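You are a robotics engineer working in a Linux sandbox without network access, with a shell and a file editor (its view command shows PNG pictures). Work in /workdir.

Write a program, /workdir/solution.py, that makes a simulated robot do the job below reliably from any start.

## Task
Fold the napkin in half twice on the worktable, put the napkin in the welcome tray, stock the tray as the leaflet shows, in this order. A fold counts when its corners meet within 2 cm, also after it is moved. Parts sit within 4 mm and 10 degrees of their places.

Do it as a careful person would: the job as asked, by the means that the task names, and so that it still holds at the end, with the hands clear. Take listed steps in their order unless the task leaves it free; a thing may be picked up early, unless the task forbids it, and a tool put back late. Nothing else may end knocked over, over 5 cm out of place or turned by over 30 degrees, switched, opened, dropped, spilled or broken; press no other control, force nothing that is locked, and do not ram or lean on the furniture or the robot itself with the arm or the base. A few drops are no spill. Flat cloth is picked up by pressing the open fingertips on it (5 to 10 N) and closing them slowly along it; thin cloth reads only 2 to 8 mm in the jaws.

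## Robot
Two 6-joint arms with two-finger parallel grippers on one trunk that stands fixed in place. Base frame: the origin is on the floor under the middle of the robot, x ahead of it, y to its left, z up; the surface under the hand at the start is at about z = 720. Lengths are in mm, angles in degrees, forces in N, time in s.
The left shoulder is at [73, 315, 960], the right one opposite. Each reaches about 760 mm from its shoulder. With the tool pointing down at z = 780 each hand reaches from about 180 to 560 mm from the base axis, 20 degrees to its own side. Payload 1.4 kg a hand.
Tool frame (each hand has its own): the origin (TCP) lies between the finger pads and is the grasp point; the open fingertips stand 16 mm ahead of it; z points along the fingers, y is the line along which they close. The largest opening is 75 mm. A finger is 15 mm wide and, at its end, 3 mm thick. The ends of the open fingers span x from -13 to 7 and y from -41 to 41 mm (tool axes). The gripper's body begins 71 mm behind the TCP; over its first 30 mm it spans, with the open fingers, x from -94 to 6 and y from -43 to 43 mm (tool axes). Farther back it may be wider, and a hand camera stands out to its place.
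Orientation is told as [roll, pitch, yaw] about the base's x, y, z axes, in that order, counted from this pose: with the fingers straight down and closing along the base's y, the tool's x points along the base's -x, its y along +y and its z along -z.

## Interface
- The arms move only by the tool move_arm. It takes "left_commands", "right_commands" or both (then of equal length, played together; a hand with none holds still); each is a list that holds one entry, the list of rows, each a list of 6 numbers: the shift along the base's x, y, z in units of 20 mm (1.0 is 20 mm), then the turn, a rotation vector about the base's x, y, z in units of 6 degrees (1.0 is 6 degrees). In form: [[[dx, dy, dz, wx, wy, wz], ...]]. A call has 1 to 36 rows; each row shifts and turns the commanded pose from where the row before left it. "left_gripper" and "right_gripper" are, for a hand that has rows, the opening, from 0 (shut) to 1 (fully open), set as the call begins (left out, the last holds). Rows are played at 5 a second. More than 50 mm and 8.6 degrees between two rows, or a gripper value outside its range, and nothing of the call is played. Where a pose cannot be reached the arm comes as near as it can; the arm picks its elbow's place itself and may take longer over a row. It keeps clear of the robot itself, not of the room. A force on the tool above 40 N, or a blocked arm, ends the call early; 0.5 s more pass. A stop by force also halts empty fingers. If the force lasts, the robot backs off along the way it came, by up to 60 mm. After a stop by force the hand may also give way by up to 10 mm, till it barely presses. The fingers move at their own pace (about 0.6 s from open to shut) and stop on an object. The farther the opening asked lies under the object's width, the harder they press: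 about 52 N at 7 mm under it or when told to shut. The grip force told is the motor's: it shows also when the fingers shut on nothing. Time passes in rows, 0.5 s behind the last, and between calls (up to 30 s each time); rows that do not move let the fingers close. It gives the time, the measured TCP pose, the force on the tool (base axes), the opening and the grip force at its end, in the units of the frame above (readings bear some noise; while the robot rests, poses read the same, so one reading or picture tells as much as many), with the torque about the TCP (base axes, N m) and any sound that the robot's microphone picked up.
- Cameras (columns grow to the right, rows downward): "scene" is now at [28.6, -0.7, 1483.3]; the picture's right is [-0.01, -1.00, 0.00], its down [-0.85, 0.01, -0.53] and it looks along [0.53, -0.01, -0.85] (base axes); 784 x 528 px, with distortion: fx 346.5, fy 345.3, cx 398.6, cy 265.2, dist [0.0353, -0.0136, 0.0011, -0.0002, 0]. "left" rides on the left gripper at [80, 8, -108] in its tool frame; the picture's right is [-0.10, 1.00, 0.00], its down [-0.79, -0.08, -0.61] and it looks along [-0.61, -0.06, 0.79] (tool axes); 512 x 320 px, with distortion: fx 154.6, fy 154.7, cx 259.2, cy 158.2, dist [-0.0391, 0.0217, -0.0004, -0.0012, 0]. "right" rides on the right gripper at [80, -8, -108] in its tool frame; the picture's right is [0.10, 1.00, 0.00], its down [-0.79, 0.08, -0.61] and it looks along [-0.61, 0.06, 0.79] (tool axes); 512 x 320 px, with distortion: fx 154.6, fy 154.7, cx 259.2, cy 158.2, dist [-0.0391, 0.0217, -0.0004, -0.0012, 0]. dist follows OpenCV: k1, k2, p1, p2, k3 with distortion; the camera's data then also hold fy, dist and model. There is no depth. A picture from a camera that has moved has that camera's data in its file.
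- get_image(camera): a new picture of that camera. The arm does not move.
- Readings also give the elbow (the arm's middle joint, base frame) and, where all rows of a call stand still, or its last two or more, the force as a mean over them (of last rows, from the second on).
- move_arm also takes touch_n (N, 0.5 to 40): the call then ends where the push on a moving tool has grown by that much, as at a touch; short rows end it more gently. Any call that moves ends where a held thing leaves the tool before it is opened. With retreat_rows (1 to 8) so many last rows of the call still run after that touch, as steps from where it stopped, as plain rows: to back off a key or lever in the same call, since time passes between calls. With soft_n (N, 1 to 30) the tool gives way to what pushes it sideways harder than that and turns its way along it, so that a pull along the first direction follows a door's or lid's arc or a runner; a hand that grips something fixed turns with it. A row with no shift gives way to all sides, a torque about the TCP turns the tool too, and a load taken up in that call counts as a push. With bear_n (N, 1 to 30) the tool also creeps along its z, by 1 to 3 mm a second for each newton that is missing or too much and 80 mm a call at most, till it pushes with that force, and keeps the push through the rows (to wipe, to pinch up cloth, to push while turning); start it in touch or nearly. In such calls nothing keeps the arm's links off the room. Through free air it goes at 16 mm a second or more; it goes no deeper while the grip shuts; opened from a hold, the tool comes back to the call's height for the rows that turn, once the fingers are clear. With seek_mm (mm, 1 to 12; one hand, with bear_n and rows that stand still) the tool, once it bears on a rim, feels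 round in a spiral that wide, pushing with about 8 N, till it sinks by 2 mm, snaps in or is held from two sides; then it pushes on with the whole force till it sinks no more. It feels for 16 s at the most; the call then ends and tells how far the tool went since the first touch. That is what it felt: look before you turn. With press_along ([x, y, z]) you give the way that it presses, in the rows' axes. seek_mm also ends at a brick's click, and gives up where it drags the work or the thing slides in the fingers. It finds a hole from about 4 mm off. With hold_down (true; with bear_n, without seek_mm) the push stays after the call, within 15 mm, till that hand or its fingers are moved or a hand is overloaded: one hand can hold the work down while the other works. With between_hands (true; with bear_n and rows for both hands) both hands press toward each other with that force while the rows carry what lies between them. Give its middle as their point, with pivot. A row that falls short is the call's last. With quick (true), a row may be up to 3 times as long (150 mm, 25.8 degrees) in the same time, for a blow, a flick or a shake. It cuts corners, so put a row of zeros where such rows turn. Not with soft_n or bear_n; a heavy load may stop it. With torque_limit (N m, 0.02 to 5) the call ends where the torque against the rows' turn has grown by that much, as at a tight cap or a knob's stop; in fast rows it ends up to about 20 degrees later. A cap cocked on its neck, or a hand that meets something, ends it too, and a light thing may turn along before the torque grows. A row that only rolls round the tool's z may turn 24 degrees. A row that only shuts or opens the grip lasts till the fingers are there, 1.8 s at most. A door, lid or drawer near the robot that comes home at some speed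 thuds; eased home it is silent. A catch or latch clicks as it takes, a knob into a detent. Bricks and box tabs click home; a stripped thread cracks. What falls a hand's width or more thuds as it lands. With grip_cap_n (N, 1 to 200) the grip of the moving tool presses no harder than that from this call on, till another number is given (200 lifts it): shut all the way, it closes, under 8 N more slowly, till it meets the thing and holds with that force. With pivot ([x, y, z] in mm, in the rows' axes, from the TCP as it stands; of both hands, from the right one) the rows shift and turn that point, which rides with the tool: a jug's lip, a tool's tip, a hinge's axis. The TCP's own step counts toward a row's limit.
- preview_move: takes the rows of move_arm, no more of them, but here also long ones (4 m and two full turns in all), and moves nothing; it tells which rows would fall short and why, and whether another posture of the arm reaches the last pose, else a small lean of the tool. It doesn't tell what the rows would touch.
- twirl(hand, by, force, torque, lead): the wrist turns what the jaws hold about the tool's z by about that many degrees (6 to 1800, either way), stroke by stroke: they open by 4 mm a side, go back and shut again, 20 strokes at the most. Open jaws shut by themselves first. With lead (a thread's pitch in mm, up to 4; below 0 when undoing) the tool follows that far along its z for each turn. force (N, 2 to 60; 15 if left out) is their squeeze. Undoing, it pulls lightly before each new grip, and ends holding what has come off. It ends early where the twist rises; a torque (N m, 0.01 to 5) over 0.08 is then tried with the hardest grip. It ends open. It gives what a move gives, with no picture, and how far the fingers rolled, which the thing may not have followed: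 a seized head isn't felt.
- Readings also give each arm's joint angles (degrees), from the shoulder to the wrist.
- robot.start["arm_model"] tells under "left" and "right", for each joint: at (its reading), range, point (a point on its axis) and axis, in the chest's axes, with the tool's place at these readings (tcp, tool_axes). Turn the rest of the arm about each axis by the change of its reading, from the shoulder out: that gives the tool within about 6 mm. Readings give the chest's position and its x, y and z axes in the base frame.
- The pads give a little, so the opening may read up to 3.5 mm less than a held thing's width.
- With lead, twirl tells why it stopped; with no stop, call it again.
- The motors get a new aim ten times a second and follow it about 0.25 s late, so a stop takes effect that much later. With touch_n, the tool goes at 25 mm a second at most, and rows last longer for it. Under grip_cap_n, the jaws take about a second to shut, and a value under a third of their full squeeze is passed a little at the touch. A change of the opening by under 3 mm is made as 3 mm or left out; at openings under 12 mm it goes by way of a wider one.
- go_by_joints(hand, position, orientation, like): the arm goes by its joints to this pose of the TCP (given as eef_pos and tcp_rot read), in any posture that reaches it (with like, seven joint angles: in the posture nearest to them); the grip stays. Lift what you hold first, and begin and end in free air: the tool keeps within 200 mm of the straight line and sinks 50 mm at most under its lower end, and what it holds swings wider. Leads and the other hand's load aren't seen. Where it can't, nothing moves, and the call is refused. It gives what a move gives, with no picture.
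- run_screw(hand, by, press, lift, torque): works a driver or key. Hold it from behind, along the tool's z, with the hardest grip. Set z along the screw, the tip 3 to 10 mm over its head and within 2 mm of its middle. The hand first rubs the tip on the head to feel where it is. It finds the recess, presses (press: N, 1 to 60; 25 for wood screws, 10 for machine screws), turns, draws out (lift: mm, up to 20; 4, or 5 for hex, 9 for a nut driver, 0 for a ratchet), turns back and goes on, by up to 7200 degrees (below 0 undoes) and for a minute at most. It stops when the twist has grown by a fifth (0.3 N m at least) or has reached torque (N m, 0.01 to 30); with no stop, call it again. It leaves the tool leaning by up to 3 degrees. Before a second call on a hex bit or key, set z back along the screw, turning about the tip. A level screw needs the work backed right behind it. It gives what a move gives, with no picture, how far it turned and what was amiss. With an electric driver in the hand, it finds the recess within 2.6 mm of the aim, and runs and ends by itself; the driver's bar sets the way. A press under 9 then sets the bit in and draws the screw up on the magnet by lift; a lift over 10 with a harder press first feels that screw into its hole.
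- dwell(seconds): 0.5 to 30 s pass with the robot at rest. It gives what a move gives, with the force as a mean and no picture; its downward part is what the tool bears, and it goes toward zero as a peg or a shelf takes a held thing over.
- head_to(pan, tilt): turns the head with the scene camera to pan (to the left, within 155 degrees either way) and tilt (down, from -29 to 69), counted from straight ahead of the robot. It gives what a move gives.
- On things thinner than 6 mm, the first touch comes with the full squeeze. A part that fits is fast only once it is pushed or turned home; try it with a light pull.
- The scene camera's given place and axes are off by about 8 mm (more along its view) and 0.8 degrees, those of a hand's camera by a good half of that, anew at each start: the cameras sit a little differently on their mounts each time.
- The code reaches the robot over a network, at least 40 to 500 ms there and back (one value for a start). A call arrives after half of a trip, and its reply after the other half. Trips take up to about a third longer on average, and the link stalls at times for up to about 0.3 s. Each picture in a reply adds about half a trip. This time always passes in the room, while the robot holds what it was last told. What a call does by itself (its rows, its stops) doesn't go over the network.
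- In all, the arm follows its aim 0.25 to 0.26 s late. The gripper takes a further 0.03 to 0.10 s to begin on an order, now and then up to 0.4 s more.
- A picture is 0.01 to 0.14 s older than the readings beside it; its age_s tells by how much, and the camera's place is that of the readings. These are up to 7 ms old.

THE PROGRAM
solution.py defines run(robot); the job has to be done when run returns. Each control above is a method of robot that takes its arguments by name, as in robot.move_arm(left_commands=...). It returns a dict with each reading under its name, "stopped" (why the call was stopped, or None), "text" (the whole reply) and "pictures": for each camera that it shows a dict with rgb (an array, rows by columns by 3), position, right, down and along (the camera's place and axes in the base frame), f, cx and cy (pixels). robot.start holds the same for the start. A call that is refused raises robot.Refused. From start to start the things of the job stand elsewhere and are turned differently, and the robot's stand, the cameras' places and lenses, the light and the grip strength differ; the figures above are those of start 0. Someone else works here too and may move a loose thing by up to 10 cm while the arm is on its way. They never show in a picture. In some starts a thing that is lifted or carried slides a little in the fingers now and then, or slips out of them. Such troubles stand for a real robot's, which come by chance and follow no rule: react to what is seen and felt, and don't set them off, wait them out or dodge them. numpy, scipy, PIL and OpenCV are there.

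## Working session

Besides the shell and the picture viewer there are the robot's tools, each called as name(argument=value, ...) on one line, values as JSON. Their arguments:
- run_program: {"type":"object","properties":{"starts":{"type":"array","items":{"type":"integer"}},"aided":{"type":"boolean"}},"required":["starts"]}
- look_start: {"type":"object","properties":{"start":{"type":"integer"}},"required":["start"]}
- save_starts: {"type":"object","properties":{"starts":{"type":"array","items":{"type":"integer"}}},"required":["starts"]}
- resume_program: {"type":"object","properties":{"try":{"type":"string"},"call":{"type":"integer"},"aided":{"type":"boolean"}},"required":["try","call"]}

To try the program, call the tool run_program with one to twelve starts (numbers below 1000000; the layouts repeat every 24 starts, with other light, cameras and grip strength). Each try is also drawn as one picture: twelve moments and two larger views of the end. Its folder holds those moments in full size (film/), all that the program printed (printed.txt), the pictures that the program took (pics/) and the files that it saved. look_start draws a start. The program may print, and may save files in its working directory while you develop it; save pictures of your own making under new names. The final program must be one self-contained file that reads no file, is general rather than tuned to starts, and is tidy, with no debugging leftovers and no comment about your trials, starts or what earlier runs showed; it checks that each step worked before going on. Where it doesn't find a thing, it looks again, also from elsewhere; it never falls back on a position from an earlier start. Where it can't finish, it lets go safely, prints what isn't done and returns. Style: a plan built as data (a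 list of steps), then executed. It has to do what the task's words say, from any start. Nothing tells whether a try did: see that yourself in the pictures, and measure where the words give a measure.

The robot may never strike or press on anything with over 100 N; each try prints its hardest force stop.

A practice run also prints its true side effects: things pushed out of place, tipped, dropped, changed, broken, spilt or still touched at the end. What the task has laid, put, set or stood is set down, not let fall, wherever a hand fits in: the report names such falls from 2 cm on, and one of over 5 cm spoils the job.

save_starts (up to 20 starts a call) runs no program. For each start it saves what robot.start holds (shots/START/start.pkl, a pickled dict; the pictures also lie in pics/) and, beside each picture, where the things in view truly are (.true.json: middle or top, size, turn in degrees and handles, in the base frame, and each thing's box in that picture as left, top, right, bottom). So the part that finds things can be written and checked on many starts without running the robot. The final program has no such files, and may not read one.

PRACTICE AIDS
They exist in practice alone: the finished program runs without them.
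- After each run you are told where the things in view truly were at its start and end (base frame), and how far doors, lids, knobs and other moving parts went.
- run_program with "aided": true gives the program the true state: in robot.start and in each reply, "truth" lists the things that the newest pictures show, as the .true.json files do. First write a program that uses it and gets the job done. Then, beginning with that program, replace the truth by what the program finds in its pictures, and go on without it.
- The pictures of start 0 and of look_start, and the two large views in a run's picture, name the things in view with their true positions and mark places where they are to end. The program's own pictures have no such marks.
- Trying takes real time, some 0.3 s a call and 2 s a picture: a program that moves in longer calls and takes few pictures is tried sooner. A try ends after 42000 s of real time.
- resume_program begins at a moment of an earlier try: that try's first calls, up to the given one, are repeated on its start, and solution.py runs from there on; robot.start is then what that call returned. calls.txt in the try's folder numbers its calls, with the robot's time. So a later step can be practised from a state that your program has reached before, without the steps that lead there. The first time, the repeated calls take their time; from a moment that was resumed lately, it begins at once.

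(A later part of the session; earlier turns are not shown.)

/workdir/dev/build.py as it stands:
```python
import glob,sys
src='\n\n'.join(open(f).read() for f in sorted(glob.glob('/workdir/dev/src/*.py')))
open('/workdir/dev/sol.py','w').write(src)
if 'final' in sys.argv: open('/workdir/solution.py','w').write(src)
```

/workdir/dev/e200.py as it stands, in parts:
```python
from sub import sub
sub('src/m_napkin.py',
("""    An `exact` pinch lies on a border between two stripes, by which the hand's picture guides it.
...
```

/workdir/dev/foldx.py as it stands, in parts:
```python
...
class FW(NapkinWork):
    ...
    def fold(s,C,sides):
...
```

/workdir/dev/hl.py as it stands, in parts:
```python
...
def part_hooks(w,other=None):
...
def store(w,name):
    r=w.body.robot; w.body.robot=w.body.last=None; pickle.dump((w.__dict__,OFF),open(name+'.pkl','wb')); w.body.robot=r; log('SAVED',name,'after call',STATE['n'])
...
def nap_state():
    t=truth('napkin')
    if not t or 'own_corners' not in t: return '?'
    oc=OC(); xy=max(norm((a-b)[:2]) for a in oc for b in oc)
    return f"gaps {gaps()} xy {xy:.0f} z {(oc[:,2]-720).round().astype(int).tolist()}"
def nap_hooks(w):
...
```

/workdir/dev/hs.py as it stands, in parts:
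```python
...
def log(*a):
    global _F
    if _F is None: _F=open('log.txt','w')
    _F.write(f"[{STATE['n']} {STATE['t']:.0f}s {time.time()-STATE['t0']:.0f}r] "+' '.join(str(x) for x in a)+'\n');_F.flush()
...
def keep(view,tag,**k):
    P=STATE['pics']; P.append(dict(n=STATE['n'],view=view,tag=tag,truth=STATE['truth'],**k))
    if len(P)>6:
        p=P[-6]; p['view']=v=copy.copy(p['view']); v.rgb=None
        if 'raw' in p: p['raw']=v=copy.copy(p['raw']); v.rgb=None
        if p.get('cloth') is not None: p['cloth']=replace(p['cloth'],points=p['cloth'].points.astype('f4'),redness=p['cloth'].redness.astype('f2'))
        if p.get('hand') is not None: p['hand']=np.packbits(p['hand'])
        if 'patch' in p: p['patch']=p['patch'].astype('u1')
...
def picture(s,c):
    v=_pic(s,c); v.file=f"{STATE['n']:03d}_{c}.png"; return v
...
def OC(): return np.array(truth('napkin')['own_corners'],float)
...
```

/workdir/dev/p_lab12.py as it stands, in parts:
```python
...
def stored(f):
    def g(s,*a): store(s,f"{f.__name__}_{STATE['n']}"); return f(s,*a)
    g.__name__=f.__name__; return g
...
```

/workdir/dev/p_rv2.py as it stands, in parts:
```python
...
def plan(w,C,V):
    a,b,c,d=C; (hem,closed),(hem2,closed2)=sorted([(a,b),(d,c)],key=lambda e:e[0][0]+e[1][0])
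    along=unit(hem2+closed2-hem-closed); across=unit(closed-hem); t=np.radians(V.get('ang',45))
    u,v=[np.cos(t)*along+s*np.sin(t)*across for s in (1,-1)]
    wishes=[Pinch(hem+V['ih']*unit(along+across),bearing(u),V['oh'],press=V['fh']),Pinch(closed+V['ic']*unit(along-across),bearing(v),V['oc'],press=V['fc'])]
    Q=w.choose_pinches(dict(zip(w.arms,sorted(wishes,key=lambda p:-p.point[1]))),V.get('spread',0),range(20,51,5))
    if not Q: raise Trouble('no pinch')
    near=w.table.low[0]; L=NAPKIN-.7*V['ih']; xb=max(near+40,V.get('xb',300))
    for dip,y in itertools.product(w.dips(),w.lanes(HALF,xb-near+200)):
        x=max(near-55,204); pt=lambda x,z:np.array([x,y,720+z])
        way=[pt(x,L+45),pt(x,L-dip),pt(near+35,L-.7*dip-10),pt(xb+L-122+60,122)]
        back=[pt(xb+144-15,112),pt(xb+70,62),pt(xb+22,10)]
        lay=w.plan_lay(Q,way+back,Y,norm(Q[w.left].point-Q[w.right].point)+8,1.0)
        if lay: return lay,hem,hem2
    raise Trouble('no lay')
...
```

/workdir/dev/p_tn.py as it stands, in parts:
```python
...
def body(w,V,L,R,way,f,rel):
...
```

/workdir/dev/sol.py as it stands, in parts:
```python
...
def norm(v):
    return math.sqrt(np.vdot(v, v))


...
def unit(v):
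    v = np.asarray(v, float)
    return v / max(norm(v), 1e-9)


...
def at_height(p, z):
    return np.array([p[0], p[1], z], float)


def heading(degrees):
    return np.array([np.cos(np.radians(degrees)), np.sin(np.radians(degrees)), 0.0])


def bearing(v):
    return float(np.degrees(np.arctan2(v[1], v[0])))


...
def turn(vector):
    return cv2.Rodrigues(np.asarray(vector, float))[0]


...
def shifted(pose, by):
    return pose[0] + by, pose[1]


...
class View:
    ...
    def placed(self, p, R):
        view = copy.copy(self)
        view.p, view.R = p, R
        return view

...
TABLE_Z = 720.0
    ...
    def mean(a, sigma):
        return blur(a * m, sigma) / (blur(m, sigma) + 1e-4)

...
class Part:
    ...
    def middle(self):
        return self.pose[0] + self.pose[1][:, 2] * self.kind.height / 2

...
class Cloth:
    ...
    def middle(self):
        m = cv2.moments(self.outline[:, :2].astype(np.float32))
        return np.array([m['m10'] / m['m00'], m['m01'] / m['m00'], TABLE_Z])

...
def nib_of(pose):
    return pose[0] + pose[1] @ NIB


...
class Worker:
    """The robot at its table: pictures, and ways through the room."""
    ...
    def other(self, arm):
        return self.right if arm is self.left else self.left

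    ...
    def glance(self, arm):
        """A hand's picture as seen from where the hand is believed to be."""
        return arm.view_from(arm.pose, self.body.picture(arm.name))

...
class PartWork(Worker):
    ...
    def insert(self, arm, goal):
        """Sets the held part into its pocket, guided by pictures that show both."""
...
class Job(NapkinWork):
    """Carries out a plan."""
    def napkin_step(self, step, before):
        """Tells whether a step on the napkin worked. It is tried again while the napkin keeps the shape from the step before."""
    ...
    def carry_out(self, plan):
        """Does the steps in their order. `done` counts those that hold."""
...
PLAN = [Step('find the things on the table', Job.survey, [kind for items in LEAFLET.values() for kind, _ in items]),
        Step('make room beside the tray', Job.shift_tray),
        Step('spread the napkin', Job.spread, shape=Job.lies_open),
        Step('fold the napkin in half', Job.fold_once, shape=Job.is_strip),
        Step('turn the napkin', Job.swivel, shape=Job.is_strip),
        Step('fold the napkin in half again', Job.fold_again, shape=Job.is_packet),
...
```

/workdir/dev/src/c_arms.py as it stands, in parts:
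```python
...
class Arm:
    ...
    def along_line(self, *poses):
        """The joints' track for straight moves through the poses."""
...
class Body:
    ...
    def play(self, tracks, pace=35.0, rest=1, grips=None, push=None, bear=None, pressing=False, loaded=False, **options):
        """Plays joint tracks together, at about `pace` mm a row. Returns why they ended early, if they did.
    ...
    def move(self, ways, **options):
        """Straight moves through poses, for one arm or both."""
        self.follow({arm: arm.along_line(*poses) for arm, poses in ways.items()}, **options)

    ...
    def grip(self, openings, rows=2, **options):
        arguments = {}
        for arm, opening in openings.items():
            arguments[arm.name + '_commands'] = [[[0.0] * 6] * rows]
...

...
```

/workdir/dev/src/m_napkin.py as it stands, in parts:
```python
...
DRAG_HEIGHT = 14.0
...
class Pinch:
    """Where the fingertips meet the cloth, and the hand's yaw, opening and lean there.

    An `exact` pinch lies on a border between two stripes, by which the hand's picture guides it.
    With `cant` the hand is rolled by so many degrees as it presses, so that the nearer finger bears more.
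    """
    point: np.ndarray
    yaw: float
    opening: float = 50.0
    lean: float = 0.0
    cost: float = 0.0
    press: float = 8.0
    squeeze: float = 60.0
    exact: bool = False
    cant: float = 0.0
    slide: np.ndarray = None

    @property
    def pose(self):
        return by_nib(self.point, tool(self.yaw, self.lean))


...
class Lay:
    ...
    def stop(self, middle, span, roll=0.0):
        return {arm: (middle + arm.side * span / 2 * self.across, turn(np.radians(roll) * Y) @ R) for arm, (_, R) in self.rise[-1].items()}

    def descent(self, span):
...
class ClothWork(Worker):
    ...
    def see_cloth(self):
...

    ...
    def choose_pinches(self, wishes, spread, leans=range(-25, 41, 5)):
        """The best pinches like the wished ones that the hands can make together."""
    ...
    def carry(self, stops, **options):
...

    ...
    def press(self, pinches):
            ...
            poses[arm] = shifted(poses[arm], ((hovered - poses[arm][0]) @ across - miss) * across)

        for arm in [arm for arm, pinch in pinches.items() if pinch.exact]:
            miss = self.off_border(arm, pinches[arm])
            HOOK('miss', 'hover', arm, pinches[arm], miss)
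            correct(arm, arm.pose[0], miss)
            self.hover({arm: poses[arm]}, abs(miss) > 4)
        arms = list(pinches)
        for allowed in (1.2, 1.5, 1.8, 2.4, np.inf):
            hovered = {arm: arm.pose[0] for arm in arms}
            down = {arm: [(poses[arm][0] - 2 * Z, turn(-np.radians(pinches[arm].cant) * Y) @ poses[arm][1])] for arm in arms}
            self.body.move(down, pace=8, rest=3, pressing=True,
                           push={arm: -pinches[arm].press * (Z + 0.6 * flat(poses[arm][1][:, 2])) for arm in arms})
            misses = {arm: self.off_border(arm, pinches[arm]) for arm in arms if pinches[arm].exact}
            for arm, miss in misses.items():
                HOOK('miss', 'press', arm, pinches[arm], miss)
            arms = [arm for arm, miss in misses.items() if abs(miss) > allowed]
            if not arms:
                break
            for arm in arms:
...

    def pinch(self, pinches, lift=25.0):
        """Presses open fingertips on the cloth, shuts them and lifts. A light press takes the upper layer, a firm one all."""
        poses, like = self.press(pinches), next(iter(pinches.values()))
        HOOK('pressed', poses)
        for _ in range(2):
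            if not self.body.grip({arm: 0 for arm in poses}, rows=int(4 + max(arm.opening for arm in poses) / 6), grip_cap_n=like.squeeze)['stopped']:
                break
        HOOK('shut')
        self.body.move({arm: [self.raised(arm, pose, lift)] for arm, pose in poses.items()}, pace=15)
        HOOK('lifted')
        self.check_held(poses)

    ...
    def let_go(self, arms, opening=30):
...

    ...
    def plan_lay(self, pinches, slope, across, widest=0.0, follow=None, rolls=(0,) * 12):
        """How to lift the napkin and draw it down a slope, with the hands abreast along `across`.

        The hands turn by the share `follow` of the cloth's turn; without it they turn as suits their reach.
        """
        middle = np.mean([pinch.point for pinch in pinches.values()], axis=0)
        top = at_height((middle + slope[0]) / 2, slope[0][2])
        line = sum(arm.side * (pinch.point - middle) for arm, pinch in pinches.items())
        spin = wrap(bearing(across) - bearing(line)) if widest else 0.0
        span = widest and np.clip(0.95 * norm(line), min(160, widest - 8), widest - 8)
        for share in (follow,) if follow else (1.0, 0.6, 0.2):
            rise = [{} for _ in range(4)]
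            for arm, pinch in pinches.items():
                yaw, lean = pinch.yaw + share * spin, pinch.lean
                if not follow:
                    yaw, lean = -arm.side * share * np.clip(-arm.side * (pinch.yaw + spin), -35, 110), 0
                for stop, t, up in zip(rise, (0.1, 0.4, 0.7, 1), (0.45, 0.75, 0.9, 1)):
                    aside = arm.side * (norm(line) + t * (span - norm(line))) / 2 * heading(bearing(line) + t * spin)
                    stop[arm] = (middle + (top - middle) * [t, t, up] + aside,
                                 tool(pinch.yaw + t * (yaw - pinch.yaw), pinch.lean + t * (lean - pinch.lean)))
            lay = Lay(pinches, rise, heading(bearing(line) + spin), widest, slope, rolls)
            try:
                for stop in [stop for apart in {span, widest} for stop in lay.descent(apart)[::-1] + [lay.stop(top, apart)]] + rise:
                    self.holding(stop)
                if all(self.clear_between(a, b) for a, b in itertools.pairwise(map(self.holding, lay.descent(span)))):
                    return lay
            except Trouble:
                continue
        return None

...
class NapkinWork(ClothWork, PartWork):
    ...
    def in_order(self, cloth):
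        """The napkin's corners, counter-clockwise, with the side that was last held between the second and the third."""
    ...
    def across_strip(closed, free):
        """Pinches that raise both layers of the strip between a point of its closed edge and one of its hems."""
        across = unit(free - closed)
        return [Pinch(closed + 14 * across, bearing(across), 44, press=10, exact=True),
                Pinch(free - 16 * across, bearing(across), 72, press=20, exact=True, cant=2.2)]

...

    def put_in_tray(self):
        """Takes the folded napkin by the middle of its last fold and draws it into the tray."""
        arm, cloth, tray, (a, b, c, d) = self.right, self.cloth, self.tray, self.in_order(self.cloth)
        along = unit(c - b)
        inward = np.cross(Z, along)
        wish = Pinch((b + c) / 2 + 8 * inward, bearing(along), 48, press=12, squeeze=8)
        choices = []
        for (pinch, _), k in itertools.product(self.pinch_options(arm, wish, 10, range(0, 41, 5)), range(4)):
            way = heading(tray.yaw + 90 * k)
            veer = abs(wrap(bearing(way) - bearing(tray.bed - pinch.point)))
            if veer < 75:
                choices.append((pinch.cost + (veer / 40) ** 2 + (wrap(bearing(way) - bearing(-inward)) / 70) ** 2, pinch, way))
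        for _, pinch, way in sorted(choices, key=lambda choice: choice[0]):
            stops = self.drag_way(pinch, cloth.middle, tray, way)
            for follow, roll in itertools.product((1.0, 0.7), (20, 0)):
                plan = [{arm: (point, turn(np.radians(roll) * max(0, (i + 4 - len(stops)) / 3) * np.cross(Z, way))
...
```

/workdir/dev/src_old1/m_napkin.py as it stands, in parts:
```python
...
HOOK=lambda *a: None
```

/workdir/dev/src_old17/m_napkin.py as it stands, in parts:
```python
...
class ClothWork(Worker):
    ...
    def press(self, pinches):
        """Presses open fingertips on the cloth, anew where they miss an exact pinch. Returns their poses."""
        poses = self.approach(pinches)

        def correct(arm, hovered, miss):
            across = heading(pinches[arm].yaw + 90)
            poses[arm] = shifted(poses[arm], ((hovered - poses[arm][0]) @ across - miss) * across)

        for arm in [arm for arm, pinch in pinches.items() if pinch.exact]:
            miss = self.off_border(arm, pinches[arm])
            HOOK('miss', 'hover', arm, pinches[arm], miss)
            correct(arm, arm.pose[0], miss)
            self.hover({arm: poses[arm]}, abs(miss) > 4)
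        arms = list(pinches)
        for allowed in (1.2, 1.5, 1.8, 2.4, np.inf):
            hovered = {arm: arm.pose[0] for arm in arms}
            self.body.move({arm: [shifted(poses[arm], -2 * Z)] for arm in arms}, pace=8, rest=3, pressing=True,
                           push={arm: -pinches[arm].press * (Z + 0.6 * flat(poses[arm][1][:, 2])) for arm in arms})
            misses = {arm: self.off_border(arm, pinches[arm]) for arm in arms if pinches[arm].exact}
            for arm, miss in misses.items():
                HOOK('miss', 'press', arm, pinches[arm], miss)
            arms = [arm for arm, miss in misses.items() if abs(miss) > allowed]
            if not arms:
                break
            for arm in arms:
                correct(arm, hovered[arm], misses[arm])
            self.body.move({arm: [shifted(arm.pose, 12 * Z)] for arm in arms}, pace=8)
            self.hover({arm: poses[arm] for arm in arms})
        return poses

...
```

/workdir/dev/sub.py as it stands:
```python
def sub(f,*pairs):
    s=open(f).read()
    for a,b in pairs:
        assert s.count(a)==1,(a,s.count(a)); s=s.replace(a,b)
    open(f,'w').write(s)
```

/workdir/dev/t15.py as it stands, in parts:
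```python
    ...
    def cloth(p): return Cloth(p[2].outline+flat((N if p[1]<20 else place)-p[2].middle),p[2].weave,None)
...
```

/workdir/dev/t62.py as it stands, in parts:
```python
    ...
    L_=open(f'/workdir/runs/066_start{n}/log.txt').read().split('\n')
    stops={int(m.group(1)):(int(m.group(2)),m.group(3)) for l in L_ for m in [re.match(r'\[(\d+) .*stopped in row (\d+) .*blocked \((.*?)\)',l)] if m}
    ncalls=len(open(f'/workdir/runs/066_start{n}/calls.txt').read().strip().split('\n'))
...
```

```bash
cd /workdir/dev; for r in 114_start1009 114_start1023 114_start1021 114_start1013 114_start1012 114_start1027 114_start1016; do echo == $r; awk '/SAVED put_in_tray/{f=1} f{print} /DID put_in_tray|DID spread/{f=0}' ../runs/$r/log.txt | grep -E "PLAN|NOTE|STAGE|TROUBLE|DID" | sed -E 's/^\[([0-9]+)[^]]*\]/\1/; s/ +/ /g; s/array//; s/np.float64//g; s/stopped in //; s/the commanded.*//; s/gaps \[[^]]*\]//' | head -9 | cut -c1-100; done; cat tr.py; grep -n "move_arm" ../runs/114_start1023/calls.txt | sed -n '1,2p' | cut -c1-200
```

```text
== 114_start1009
1491 PLAN 46 [('r', ([474., -21., 720.]), 94, 5)]
1491 NOTE ('drag', -89, 1.0, 20, -94)
1502 TROUBLE row 4 (right hand): the held thing left the tool; 
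1506 PLAN 47 [('l', ([367., 37., 720.]), -90, 30), ('r', array([366., -81., 720.]), 90, 35)]
1525 PLAN 48 [('l', ([503., 70., 720.]), -74, 35), ('r', array([589., -65., 720.]), -18, 30)]
1548 PLAN 49 [('l', ([469., 49., 720.]), -82, 15), ('r', array([ 566., -126., 720.]), -12, 15)]
1570 PLAN 50 [('l', ([492., 83., 720.]), -70, 5), ('r', array([ 400., -141., 720.]), 45, 0)]
1587 PLAN 51 [('l', ([520., 70., 720.]), 44, 15), ('r', array([ 300., -140., 720.]), 44, 0)]
1601 PLAN 51 [('l', ([288., 72., 720.]), -45, -5), ('r', array([ 508., -151., 720.]), -45, 0)]
== 114_start1023
287 PLAN 8 [('r', ([501., -73., 720.]), 100, 0)]
287 NOTE ('drag', -95, 1.0, 20, -102)
298 TROUBLE row 4 (right hand): the held thing left the tool; 
301 PLAN 9 [('r', ([506., -72., 720.]), 100, 0)]
301 NOTE ('drag', -95, 1.0, 20, -102)
313 TROUBLE row 4 (right hand): the held thing left the tool; 
316 PLAN 10 [('r', ([506., -73., 720.]), 101, 0)]
316 NOTE ('drag', -95, 1.0, 20, -103)
327 TROUBLE row 6 (right hand): the held thing left the tool; 
== 114_start1021
177 PLAN 5 [('r', ([458., 3., 720.]), 86, 5)]
177 NOTE ('drag', -89, 1.0, 20, -83)
187 STAGE 4 lifted  xy 42 z [1, 4, 6, 1]
189 STAGE 4 hang  xy 48 z [1, 4, 3, 1]
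191 STAGE 4 down  xy 55 z [7, 10, 7, 7]
196 DID put_in_tray True  xy 53 z [7, 10, 7, 7]
== 114_start1013
246 PLAN 8 [('r', ([502., 1., 720.]), 97, 15)]
246 NOTE ('drag', -90, 1.0, 20, -92)
257 STAGE 4 lifted  xy 9 z [4, 3, 1, 10]
259 STAGE 4 hang  xy 9 z [4, 3, 1, 10]
261 STAGE 4 down  xy 9 z [11, 10, 7, 16]
266 DID put_in_tray True  xy 9 z [11, 10, 7, 16]
== 114_start1012
664 PLAN 20 [('r', ([545., 25., 720.]), 91, 35)]
664 NOTE ('drag', -23, 1.0, 20, -44)
675 STAGE 4 lifted  xy 14 z [1, 2, 12, 1]
677 STAGE 4 hang  xy 16 z [1, 2, 11, 1]
680 STAGE 4 down  xy 11 z [8, 9, 18, 8]
685 DID put_in_tray True  xy 11 z [8, 9, 18, 8]
== 114_start1027
901 PLAN 21 [('r', ([495., -1., 720.]), 84, 20)]
901 NOTE ('drag', -79, 1.0, 20, -76)
909 STAGE 4 lifted  xy 16 z [1, 2, 1, 1]
911 STAGE 4 hang  xy 17 z [1, 2, 1, 1]
913 STAGE 4 down  xy 17 z [7, 8, 7, 7]
918 DID put_in_tray True  xy 17 z [7, 8, 7, 7]
== 114_start1016
467 PLAN 13 [('r', ([500., -17., 720.]), 97, 15)]
467 NOTE ('drag', -109, 1.0, 20, -117)
477 STAGE 4 lifted  xy 49 z [7, 2, 1, 1]
479 STAGE 4 hang  xy 46 z [7, 2, 1, 1]
481 STAGE 4 down  xy 46 z [12, 9, 7, 7]
486 DID put_in_tray False  xy 45 z [12, 9, 7, 7]
from hl import *
def rel(w):
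    oc=OC(); m=oc.mean(0); u=unit(flat(m+OFF-w.cloth.middle)); R=turn(np.radians(bearing(u)-45)*Z)
    return ((oc-at_height(m,oc[:,2].min()))@R).round().astype(int).tolist()
def drag_way(w,pinch,middle,tray,way):
    reach=norm(flat(pinch.point-middle))
    start,end=pinch.point,tray.bed+(reach-12)*way
    knee=tray.bed-min(190,0.6*norm(flat(tray.bed-start)))*way
    t=np.linspace(0,1,60)[:,None]
    curve=(1-t)**3*start+3*t*(1-t)*knee+t**3*end
    marks=np.r_[0,np.cumsum(np.linalg.norm(np.diff(curve,axis=0),axis=1))]
    stops,behind,yaw=[],middle,pinch.yaw
    for last,point in itertools.pairwise(resampled(curve,marks,np.linspace(0,marks[-1],int(marks[-1]/30)+2))):
        yaw+=wrap(bearing(point-behind)-bearing(last-behind))
        behind=point-unit(flat(point-behind))*1.3*reach
        stops.append((at_height(point,np.interp(tray.hull.distance(at_height(point,TABLE_Z)),[25,90],[RIM_Z+14,TABLE_Z+DRAG_HEIGHT])),yaw))
    return stops+[(at_height(end+6*way,BED_Z+8),yaw)]
@dataclass
class Tilted(Pinch):
    spin: np.ndarray=None
    @property
    def pose(s): return by_nib(s.point,turn(s.spin)@tool(s.yaw,s.lean))
def take(w,arm,pinch,inward,still):
    if not still: return w.pinch({arm:pinch},DRAG_HEIGHT)
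    pose=w.press({arm:pinch})[arm]; p0=arm.pose; o=arm.opening; log('  pressed',nib_of(p0)-pinch.point,nap_state())
    for k in range(1,still+1):
        w.body.play({arm:arm.along_line((p0[0]+o/2*k/still*inward,pose[1]))},pace=6,rest=2 if k<still else 6,bear=-pinch.press*Z,grips={arm:o*(1-k/still)},grip_cap_n=pinch.squeeze)
        log('  step',arm.opening,round((arm.pose[0]-p0[0])@inward,1),round((arm.pose[0]-p0[0])[2],1),nap_state())
    w.body.move({arm:[w.raised(arm,arm.pose,DRAG_HEIGHT)]},pace=15); w.check_held([arm])
def to_tray(w,kind,inset,opening,press=8,squeeze=8,still=0,tilt=0,undo=0):
    arm,cloth,tray,(a,b,c,d)=w.right,w.cloth,w.tray,w.in_order(w.cloth)
    if kind=='corner': base=b if w.open_corner==3 else c; inward=unit(cloth.middle-base)
    else: base=(b+c)/2; inward=np.cross(Z,unit(c-b))
    wish=Tilted(base+inset*inward,bearing(inward)+(0 if kind=='corner' else 90),opening,press=press,squeeze=squeeze,spin=np.radians(tilt)*np.cross(inward,Z))
    choices=[]
    for (pinch,_),k in itertools.product(w.pinch_options(arm,wish,10,range(0,41,5)),range(4)):
        way=heading(tray.yaw+90*k+45*(kind=='corner')); veer=abs(wrap(bearing(way)-bearing(tray.bed-pinch.point)))
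        if veer<75: choices.append((pinch.cost+(veer/40)**2+(wrap(bearing(way)-bearing(-inward))/70)**2,pinch,way))
    for _,pinch,way in sorted(choices,key=lambda c:c[0]):
        stops=drag_way(w,replace(pinch,point=pinch.point+(opening/2 if still else 0)*inward),cloth.middle+(opening/2 if still else 0)*inward*.8,tray,way)
        for follow,roll in itertools.product((1.0,0.7),(20,0)):
            plan=[{arm:(point,turn(np.radians(roll)*max(0,(i+4-len(stops))/3)*np.cross(Z,way))@tool(pinch.yaw+follow*(yaw-pinch.yaw),pinch.lean*max(1-i/4,0)))} for i,(point,yaw) in enumerate(stops)]
            try:
                for stop in plan: w.holding(stop,(7.0,))
            except Trouble: continue
            sol.HOOK('plan',{arm:pinch}); log('drag',round(bearing(way)),follow,roll,round(stops[-1][1]-pinch.yaw)); log('REL before',rel(w))
            try:
                take(w,arm,pinch,inward,still); keep(w.body.picture('scene').placed(w.head.p,w.head.R),'stage'); log('  TAKEN',arm.opening,nap_state())
                w.carry(plan[:len(plan)//2],pace=14,loaded=True); keep(w.body.picture('scene').placed(w.head.p,w.head.R),'stage'); log('  HALF',arm.opening,nap_state())
                w.carry(plan[len(plan)//2:],pace=14,loaded=True)
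                log('  DOWN',arm.opening,nap_state())
                if undo:
                    yaw=pinch.yaw+follow*(stops[-1][1]-pinch.yaw); pose=w.leaned(arm,at_height(nib_of(arm.pose),BED_Z),tool(yaw))
                    w.body.move({arm:[shifted(pose,10*Z),pose]},pace=8,rest=3,pressing=True,push={arm:-6*Z}); log('  PRESSED',nib_of(arm.pose),nap_state())
                    for o in (undo/2,undo): w.body.grip({arm:o},rows=4); log('  OPEN',arm.opening,nap_state())
            finally: w.let_go([arm],26)
            w.see_cloth(); log('REL after',rel(w)); return
    raise Trouble('the tray is out of reach')
1:1 4.4 s move_arm
5:5 20.6 s move_arm
```

```bash
cd /workdir/dev; cp -r src src_old18; grep -n -A16 "def commands" src/c_arms.py | cut -d- -f2- | cut -c1-170; python - <<'E'
from sub import sub
sub('src/m_napkin.py',
("""    With `cant` the hand is rolled by so many degrees as it presses, so that the nearer finger bears more.
""","""    With `ridge` the fingers press only till they are that near each other, and then shut on the raised cloth in the air.
    `lead` is how far the hand goes ahead as it lifts and draws the cloth. `anchor` points to a finger that is to stay in place.
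"""),
("""    cant: float = 0.0
""","""    ridge: float = 0.0
    lead: float = 0.0
    anchor: np.ndarray = None
"""),
("""        return {arm: (middle + arm.side * span / 2 * self.across, turn(np.radians(roll) * Y) @ R) for arm, (_, R) in self.rise[-1].items()}
""","""        ahead = turn(np.interp(middle[2] - TABLE_Z, [10, 75], [np.pi / 2, 0]) * Y) @ Z
        return {arm: (middle + arm.side * span / 2 * self.across + self.pinches[arm].lead * ahead, turn(np.radians(roll) * Y) @ R)
                for arm, (_, R) in self.rise[-1].items()}
"""),
("(1.2, 1.5, 1.8, 2.4, np.inf)","(1.6, 2.0, 2.5, np.inf)"),
("""            down = {arm: [(poses[arm][0] - 2 * Z, turn(-np.radians(pinches[arm].cant) * Y) @ poses[arm][1])] for arm in arms}
            self.body.move(down, pace=8""","""            self.body.move({arm: [shifted(poses[arm], -2 * Z)] for arm in arms}, pace=8"""),
("""    def pinch(self, pinches, lift=25.0):
""",'''    def raise_ridge(self, pinches, poses):
        """Pushes the cloth up between the fingers and takes the press off it. Returns the poses of the hands."""
        self.body.grip({arm: pinch.ridge for arm, pinch in pinches.items()}, rows=9, grip_cap_n=60)
        hindmost = min(pinch.lead for pinch in pinches.values())
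        eased = {arm: shifted(pose, 6 * Z) for arm, pose in poses.items()}
        poses = {arm: shifted(pose, (pinches[arm].lead - hindmost) * Z) for arm, pose in eased.items()}
        for goals in (eased, poses):
            for _ in range(3):
                if not self.body.play({arm: arm.along_line(goal) for arm, goal in goals.items()}, pace=6):
                    break
        return poses

    def shut_on_anchor(self, arm, pinch):
        """Shuts the fingers in steps, which the hand follows, so that the anchored finger draws nothing along."""
        start, opening = arm.pose, arm.opening
        for share in (1 / 3, 2 / 3, 1):
            self.body.play({arm: arm.along_line(shifted(start, share * opening / 2 * pinch.anchor))}, pace=10, rest=2, pressing=True,
                           grips={arm: (1 - share) * opening}, grip_cap_n=pinch.squeeze)
            HOOK('note', ('anchor', arm.opening, round((arm.pose[0] - start[0]) @ pinch.anchor - (opening - arm.opening) / 2, 1)))

    def pinch(self, pinches, lift=25.0):
'''),
("""        HOOK('pressed', poses)
""","""        HOOK('pressed', poses)
        if any(pinch.ridge for pinch in pinches.values()):
            poses = self.raise_ridge(pinches, poses)
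            HOOK('ridge')
        elif like.anchor is not None:
            self.shut_on_anchor(*pinches, like)
"""),
("* heading(bearing(line) + t * spin)\n","* heading(bearing(line) + t * spin) + pinch.lead * Z\n"),
("44, press=10, exact=True),","44, press=10, exact=True, lead=15),"),
("free - 16 * across, bearing(across), 72, press=20, exact=True, cant=2.2)","free - 19 * across, bearing(across), 74, press=20, exact=True, ridge=26, lead=-15)"),
("""        arm, cloth, tray, (a, b, c, d) = self.right, self.cloth, self.tray, self.in_order(self.cloth)
        along = unit(c - b)
        inward = np.cross(Z, along)
        wish = Pinch((b + c) / 2 + 8 * inward, bearing(along), 48, press=12, squeeze=8)
        choices = []
""","""        arm, cloth, tray, wish = self.right, self.cloth, self.tray, self.by_last_fold()
        inward = unit(cloth.middle - wish.point)
        choices = []
"""),
("""    def put_in_tray(self):
""",'''    def by_last_fold(self):
        """A pinch with one finger on the folded napkin, against which the other one sweeps up the last fold."""
        _, b, c, _ = self.in_order(self.cloth)
        inward = np.cross(Z, unit(c - b))
        return Pinch((b + c) / 2 + 10 * inward, bearing(c - b), 40, press=10, squeeze=20, anchor=inward)

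    def put_in_tray(self):
'''))
E
python build.py; cat > p_lab13.py <<'E'
import sys; sys.path.insert(0,'/workdir/dev')
from hl import *
import hs
LIMIT=2700
class Late(BaseException): pass
_o=Worker.observe
def observe(s):
    if time.time()-STATE['t0']>LIMIT: raise Late
    _o(s)
Worker.observe=observe
def stored(f):
    def g(s,*a): store(s,f"{f.__name__}_{STATE['n']}"); return f(s,*a)
    g.__name__=f.__name__; return g
def stage_hooks(w,other):
    def hook(tag,*a):
        other(tag,*a); P=list(STATE.get('P',{}).values())
        if tag in('ridge','shut','hang') and w.layers==2 and P[0].exact or tag in('lifted','down') and P[0].squeeze<30:
            keep(w.body.picture('scene').placed(w.head.p,w.head.R),'stage',stage=tag,layers=w.layers,pinches=P,poses=[x.pose for x in STATE['P']],openings=[x.opening for x in STATE['P']])
            log('  STAGE',w.layers,tag,nap_state(),[x.opening for x in STATE['P']])
            if tag in('ridge','lifted'): keep(w.glance(max(STATE['P'],key=lambda x:STATE['P'][x].opening)),'hstage',stage=tag)
    return hook
_i=Job.__init__
def init(s,robot): _i(s,robot); part_hooks(s,stage_hooks(s,nap_hooks(s)))
Job.__init__=init
def change(A,B): D=(B-A)[:,:2]; return max(norm(a-b) for a in D for b in D)
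def trials(w):
    rng=np.random.default_rng(int(abs(w.head.p[0])*1000)); arm=w.right
    for kind in rng.permutation(list('ABCD')):
        try:
            a,b,c,d=w.in_order(w.cloth); p=w.by_last_fold(); inward=p.anchor; C0=OC()
            if kind=='A': p=replace(p,anchor=None,press=20)
            if kind=='D': p=replace(p,point=p.point-5*inward,opening=30)
            if kind=='C':
                O,A=(b,a) if w.open_corner==3 else (c,d); u=unit(A-O); inward=np.cross(Z,u); inward*=np.sign(inward@(w.cloth.middle-O))
                p=replace(p,point=O+40*u+10*inward,yaw=bearing(u),anchor=inward)
            P=w.choose_pinches({arm:p},10,range(0,41,5)); sol.HOOK('plan',P); p=P[arm]
            try:
                w.pinch(P,DRAG_HEIGHT); c1=change(C0,OC()); op=arm.opening; n=nib_of(arm.pose)
                w.carry([{arm:(at_height(n-k*inward,TABLE_Z+z),turn(np.radians(r)*np.cross(Z,-inward))@p.pose[1])} for k,z,r in((5,50,0),(25,30,10),(45,8,20))],pace=14,loaded=True); op2=arm.opening
            finally: w.let_go([arm],26)
            g=w.grips; w.see_cloth(); w.grips=[(b+c)/2+w.cloth.middle-np.mean([a,b,c,d],axis=0)]
            log('TRIAL',kind,f'op {op}>{op2} lifted {c1:.0f} end {change(C0,OC()):.0f}')
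        except Trouble as t: log('TRIAL',kind,str(t)[:60]); w.see_cloth(); w.grips=[(b+c)/2]
        except TypeError: log('TRIAL',kind,'no pinch')
@guarded
def run(robot):
    w=Job(robot)
    try:
        w.carry_out(PLAN[:5])
        st=PLAN[5]; store(w,f"fold_again_{STATE['n']}"); w.napkin_step(st,PLAN[4])
        trials(w)
        w.napkin_step(PLAN[7],PLAN[1]); log('END')
    except Late: log('LATE')
E
printf "import sys; sys.path.insert(0,'/workdir/dev')\nfrom p_lab13 import run\n" > ../solution.py; cat mn.py | head -40 | cut -c1-170
```

```text
193:    def commands(self, track, pressing, bear):
        """The joint commands that make the joints follow a track in spite of their friction, with the force `bear` on the way."""
        lead = self.lag if pressing else np.clip(self.lag - self.strain(track[0], bear), -1.35 * SLACK, 1.35 * SLACK)
        held, commands = track[0].copy(), [track[0] + self.lag]
        for q in track[1:]:
            moving = np.abs(q - held) > np.radians(0.04)
            way = np.sign(q - held)
            lead = np.where(moving & (way * lead < 0.7 * SLACK), way * SLACK, lead)
            held = np.where(moving, q, held)
            commands.append(np.clip(q + lead + self.strain(q, bear), self.chain.low + 0.004, self.chain.high - 0.004))
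        return np.array(commands)

    def strain(self, q, force):
        """How far the joint commands must lead for the tool to push with a force."""
        if force is None:
            return 0.0
        at, _, P, A = self.chain.frames(q)
"""mock run of the napkin steps on the stored head pictures"""
from mp import *
def rect(end,way,long,wide):
    n=np.cross(Z,way); k=np.array([end-long*way-wide/2*n,end-wide/2*n,end+wide/2*n,end-long*way+wide/2*n,end-long*way-wide/2*n]); k[:,2]=720
    m=np.r_[0,np.cumsum(np.linalg.norm(np.diff(k,axis=0),axis=1))]; o=resampled(k,m,np.arange(0,m[-1],2))
    s,t=np.meshgrid(np.arange(-long,0,2.),np.arange(-wide/2,wide/2,2.)); s,t=s.ravel(),t.ravel(); P=at_height(end,720)+s[:,None]*way+t[:,None]*n
    return Cloth(o,np.full(len(o),np.exp(4j*np.radians(bearing(way)))),P,np.sin(2*np.pi*(s+long/2)/CHECK)+np.sin(2*np.pi*t/CHECK))
def one(n):
    t0=time.time()
    class J(Job):
        def lay(s,lay):
            m.held=1.5; m.cur=None; super().lay(lay); end=lay.slope[-1]; way=unit(flat(end-lay.slope[-2])); ex=next(iter(lay.pinches.values())).exact; s.note.append(f'lay
            if not ex: s.cloth=rect(end+8*way,way,285,289) if len(lay.pinches)==2 else rect(end,way,230,200)
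            else: s.cloth=rect(end+5*way,way,143 if s.layers==1 else 149,288 if s.layers==1 else 143)
        def presses(s,stops): s.stops=stops; return super().presses(stops)
        def swivel(s):
            super().swivel(); p,y=s.stops[-1]; way=heading(y); way*=np.sign(way@(s.grips[0]-p)); s.cloth=rect(p+71*way,way,143,288); s.note.append(f'sw@{p[:2]} {y:.0f}')
        def put_in_tray(s):
            m.held=5; super().put_in_tray(); way=unit(flat(s.grips[0]-s.tray.bed)); s.cloth=rect(s.tray.bed+71*way,way,143,143); s.note.append('tray')
    w,m=made(n,J)
    def hook(tag,*a):
        if tag=='trouble':
            w.note.append('!'+str(a[0]))
            if len(w.note)>14: raise KeyboardInterrupt
        if tag=='did' and not a[1]: w.note.append('NO '+a[0].text)
    sol.HOOK=hook
    try: w.carry_out([replace(st,work=getattr(J,st.work.__name__)) for st in PLAN[1:8]]) 
    except (Trouble,KeyboardInterrupt) as e: w.note.append('FAIL '+str(e))
    except Exception: w.note.append(traceback.format_exc()[-500:])
    return f'{n}: cpu {time.time()-t0:.0f} '+' | '.join(w.note)+' '+m.report()
if __name__=='__main__':
    with Pool(2) as P:
        for r in P.imap(one,[int(a) for a in sys.argv[1:]] or sorted(H)): print(r[:700],flush=True)
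```

```bash
cd /workdir/dev; timeout 300 python mn.py 0 14 2>&1 | cut -c1-500
```

```text
0: cpu 13 lay2@[577.  52.] | lay2e@[506.  35.] | sw@[436.  20.] 95 | lay2e@[481.   0.] | tray gap 18 ['body', 'finger', array([530.,  51., 846.]), 'lay:2701', 'pinch:2629', 'move:722', 'follow:710'] room -6 (left finger vs 7@[473. 321. 724.] nib [531. 237. 724.] in ['park', 'travel', 'go_over', 'move']) j3 36 short 0 t 297
14: cpu 17 lay2@[558.   0.] | lay2e@[450.   0.] | sw@[425.   0.] 95 | lay2e@[425.   0.] | tray gap 23 ['cam', 'finger', array([397.,  89., 874.]), 'lay:2701', 'pinch:2629', 'move:722', 'follow:710'] room -1 (right cam vs 0@[-57.   0. 736.] nib [ 262. -160.  693.] in ['spread', 'smooth', 'pull', 'move']) j3 39 short 0 t 298
```

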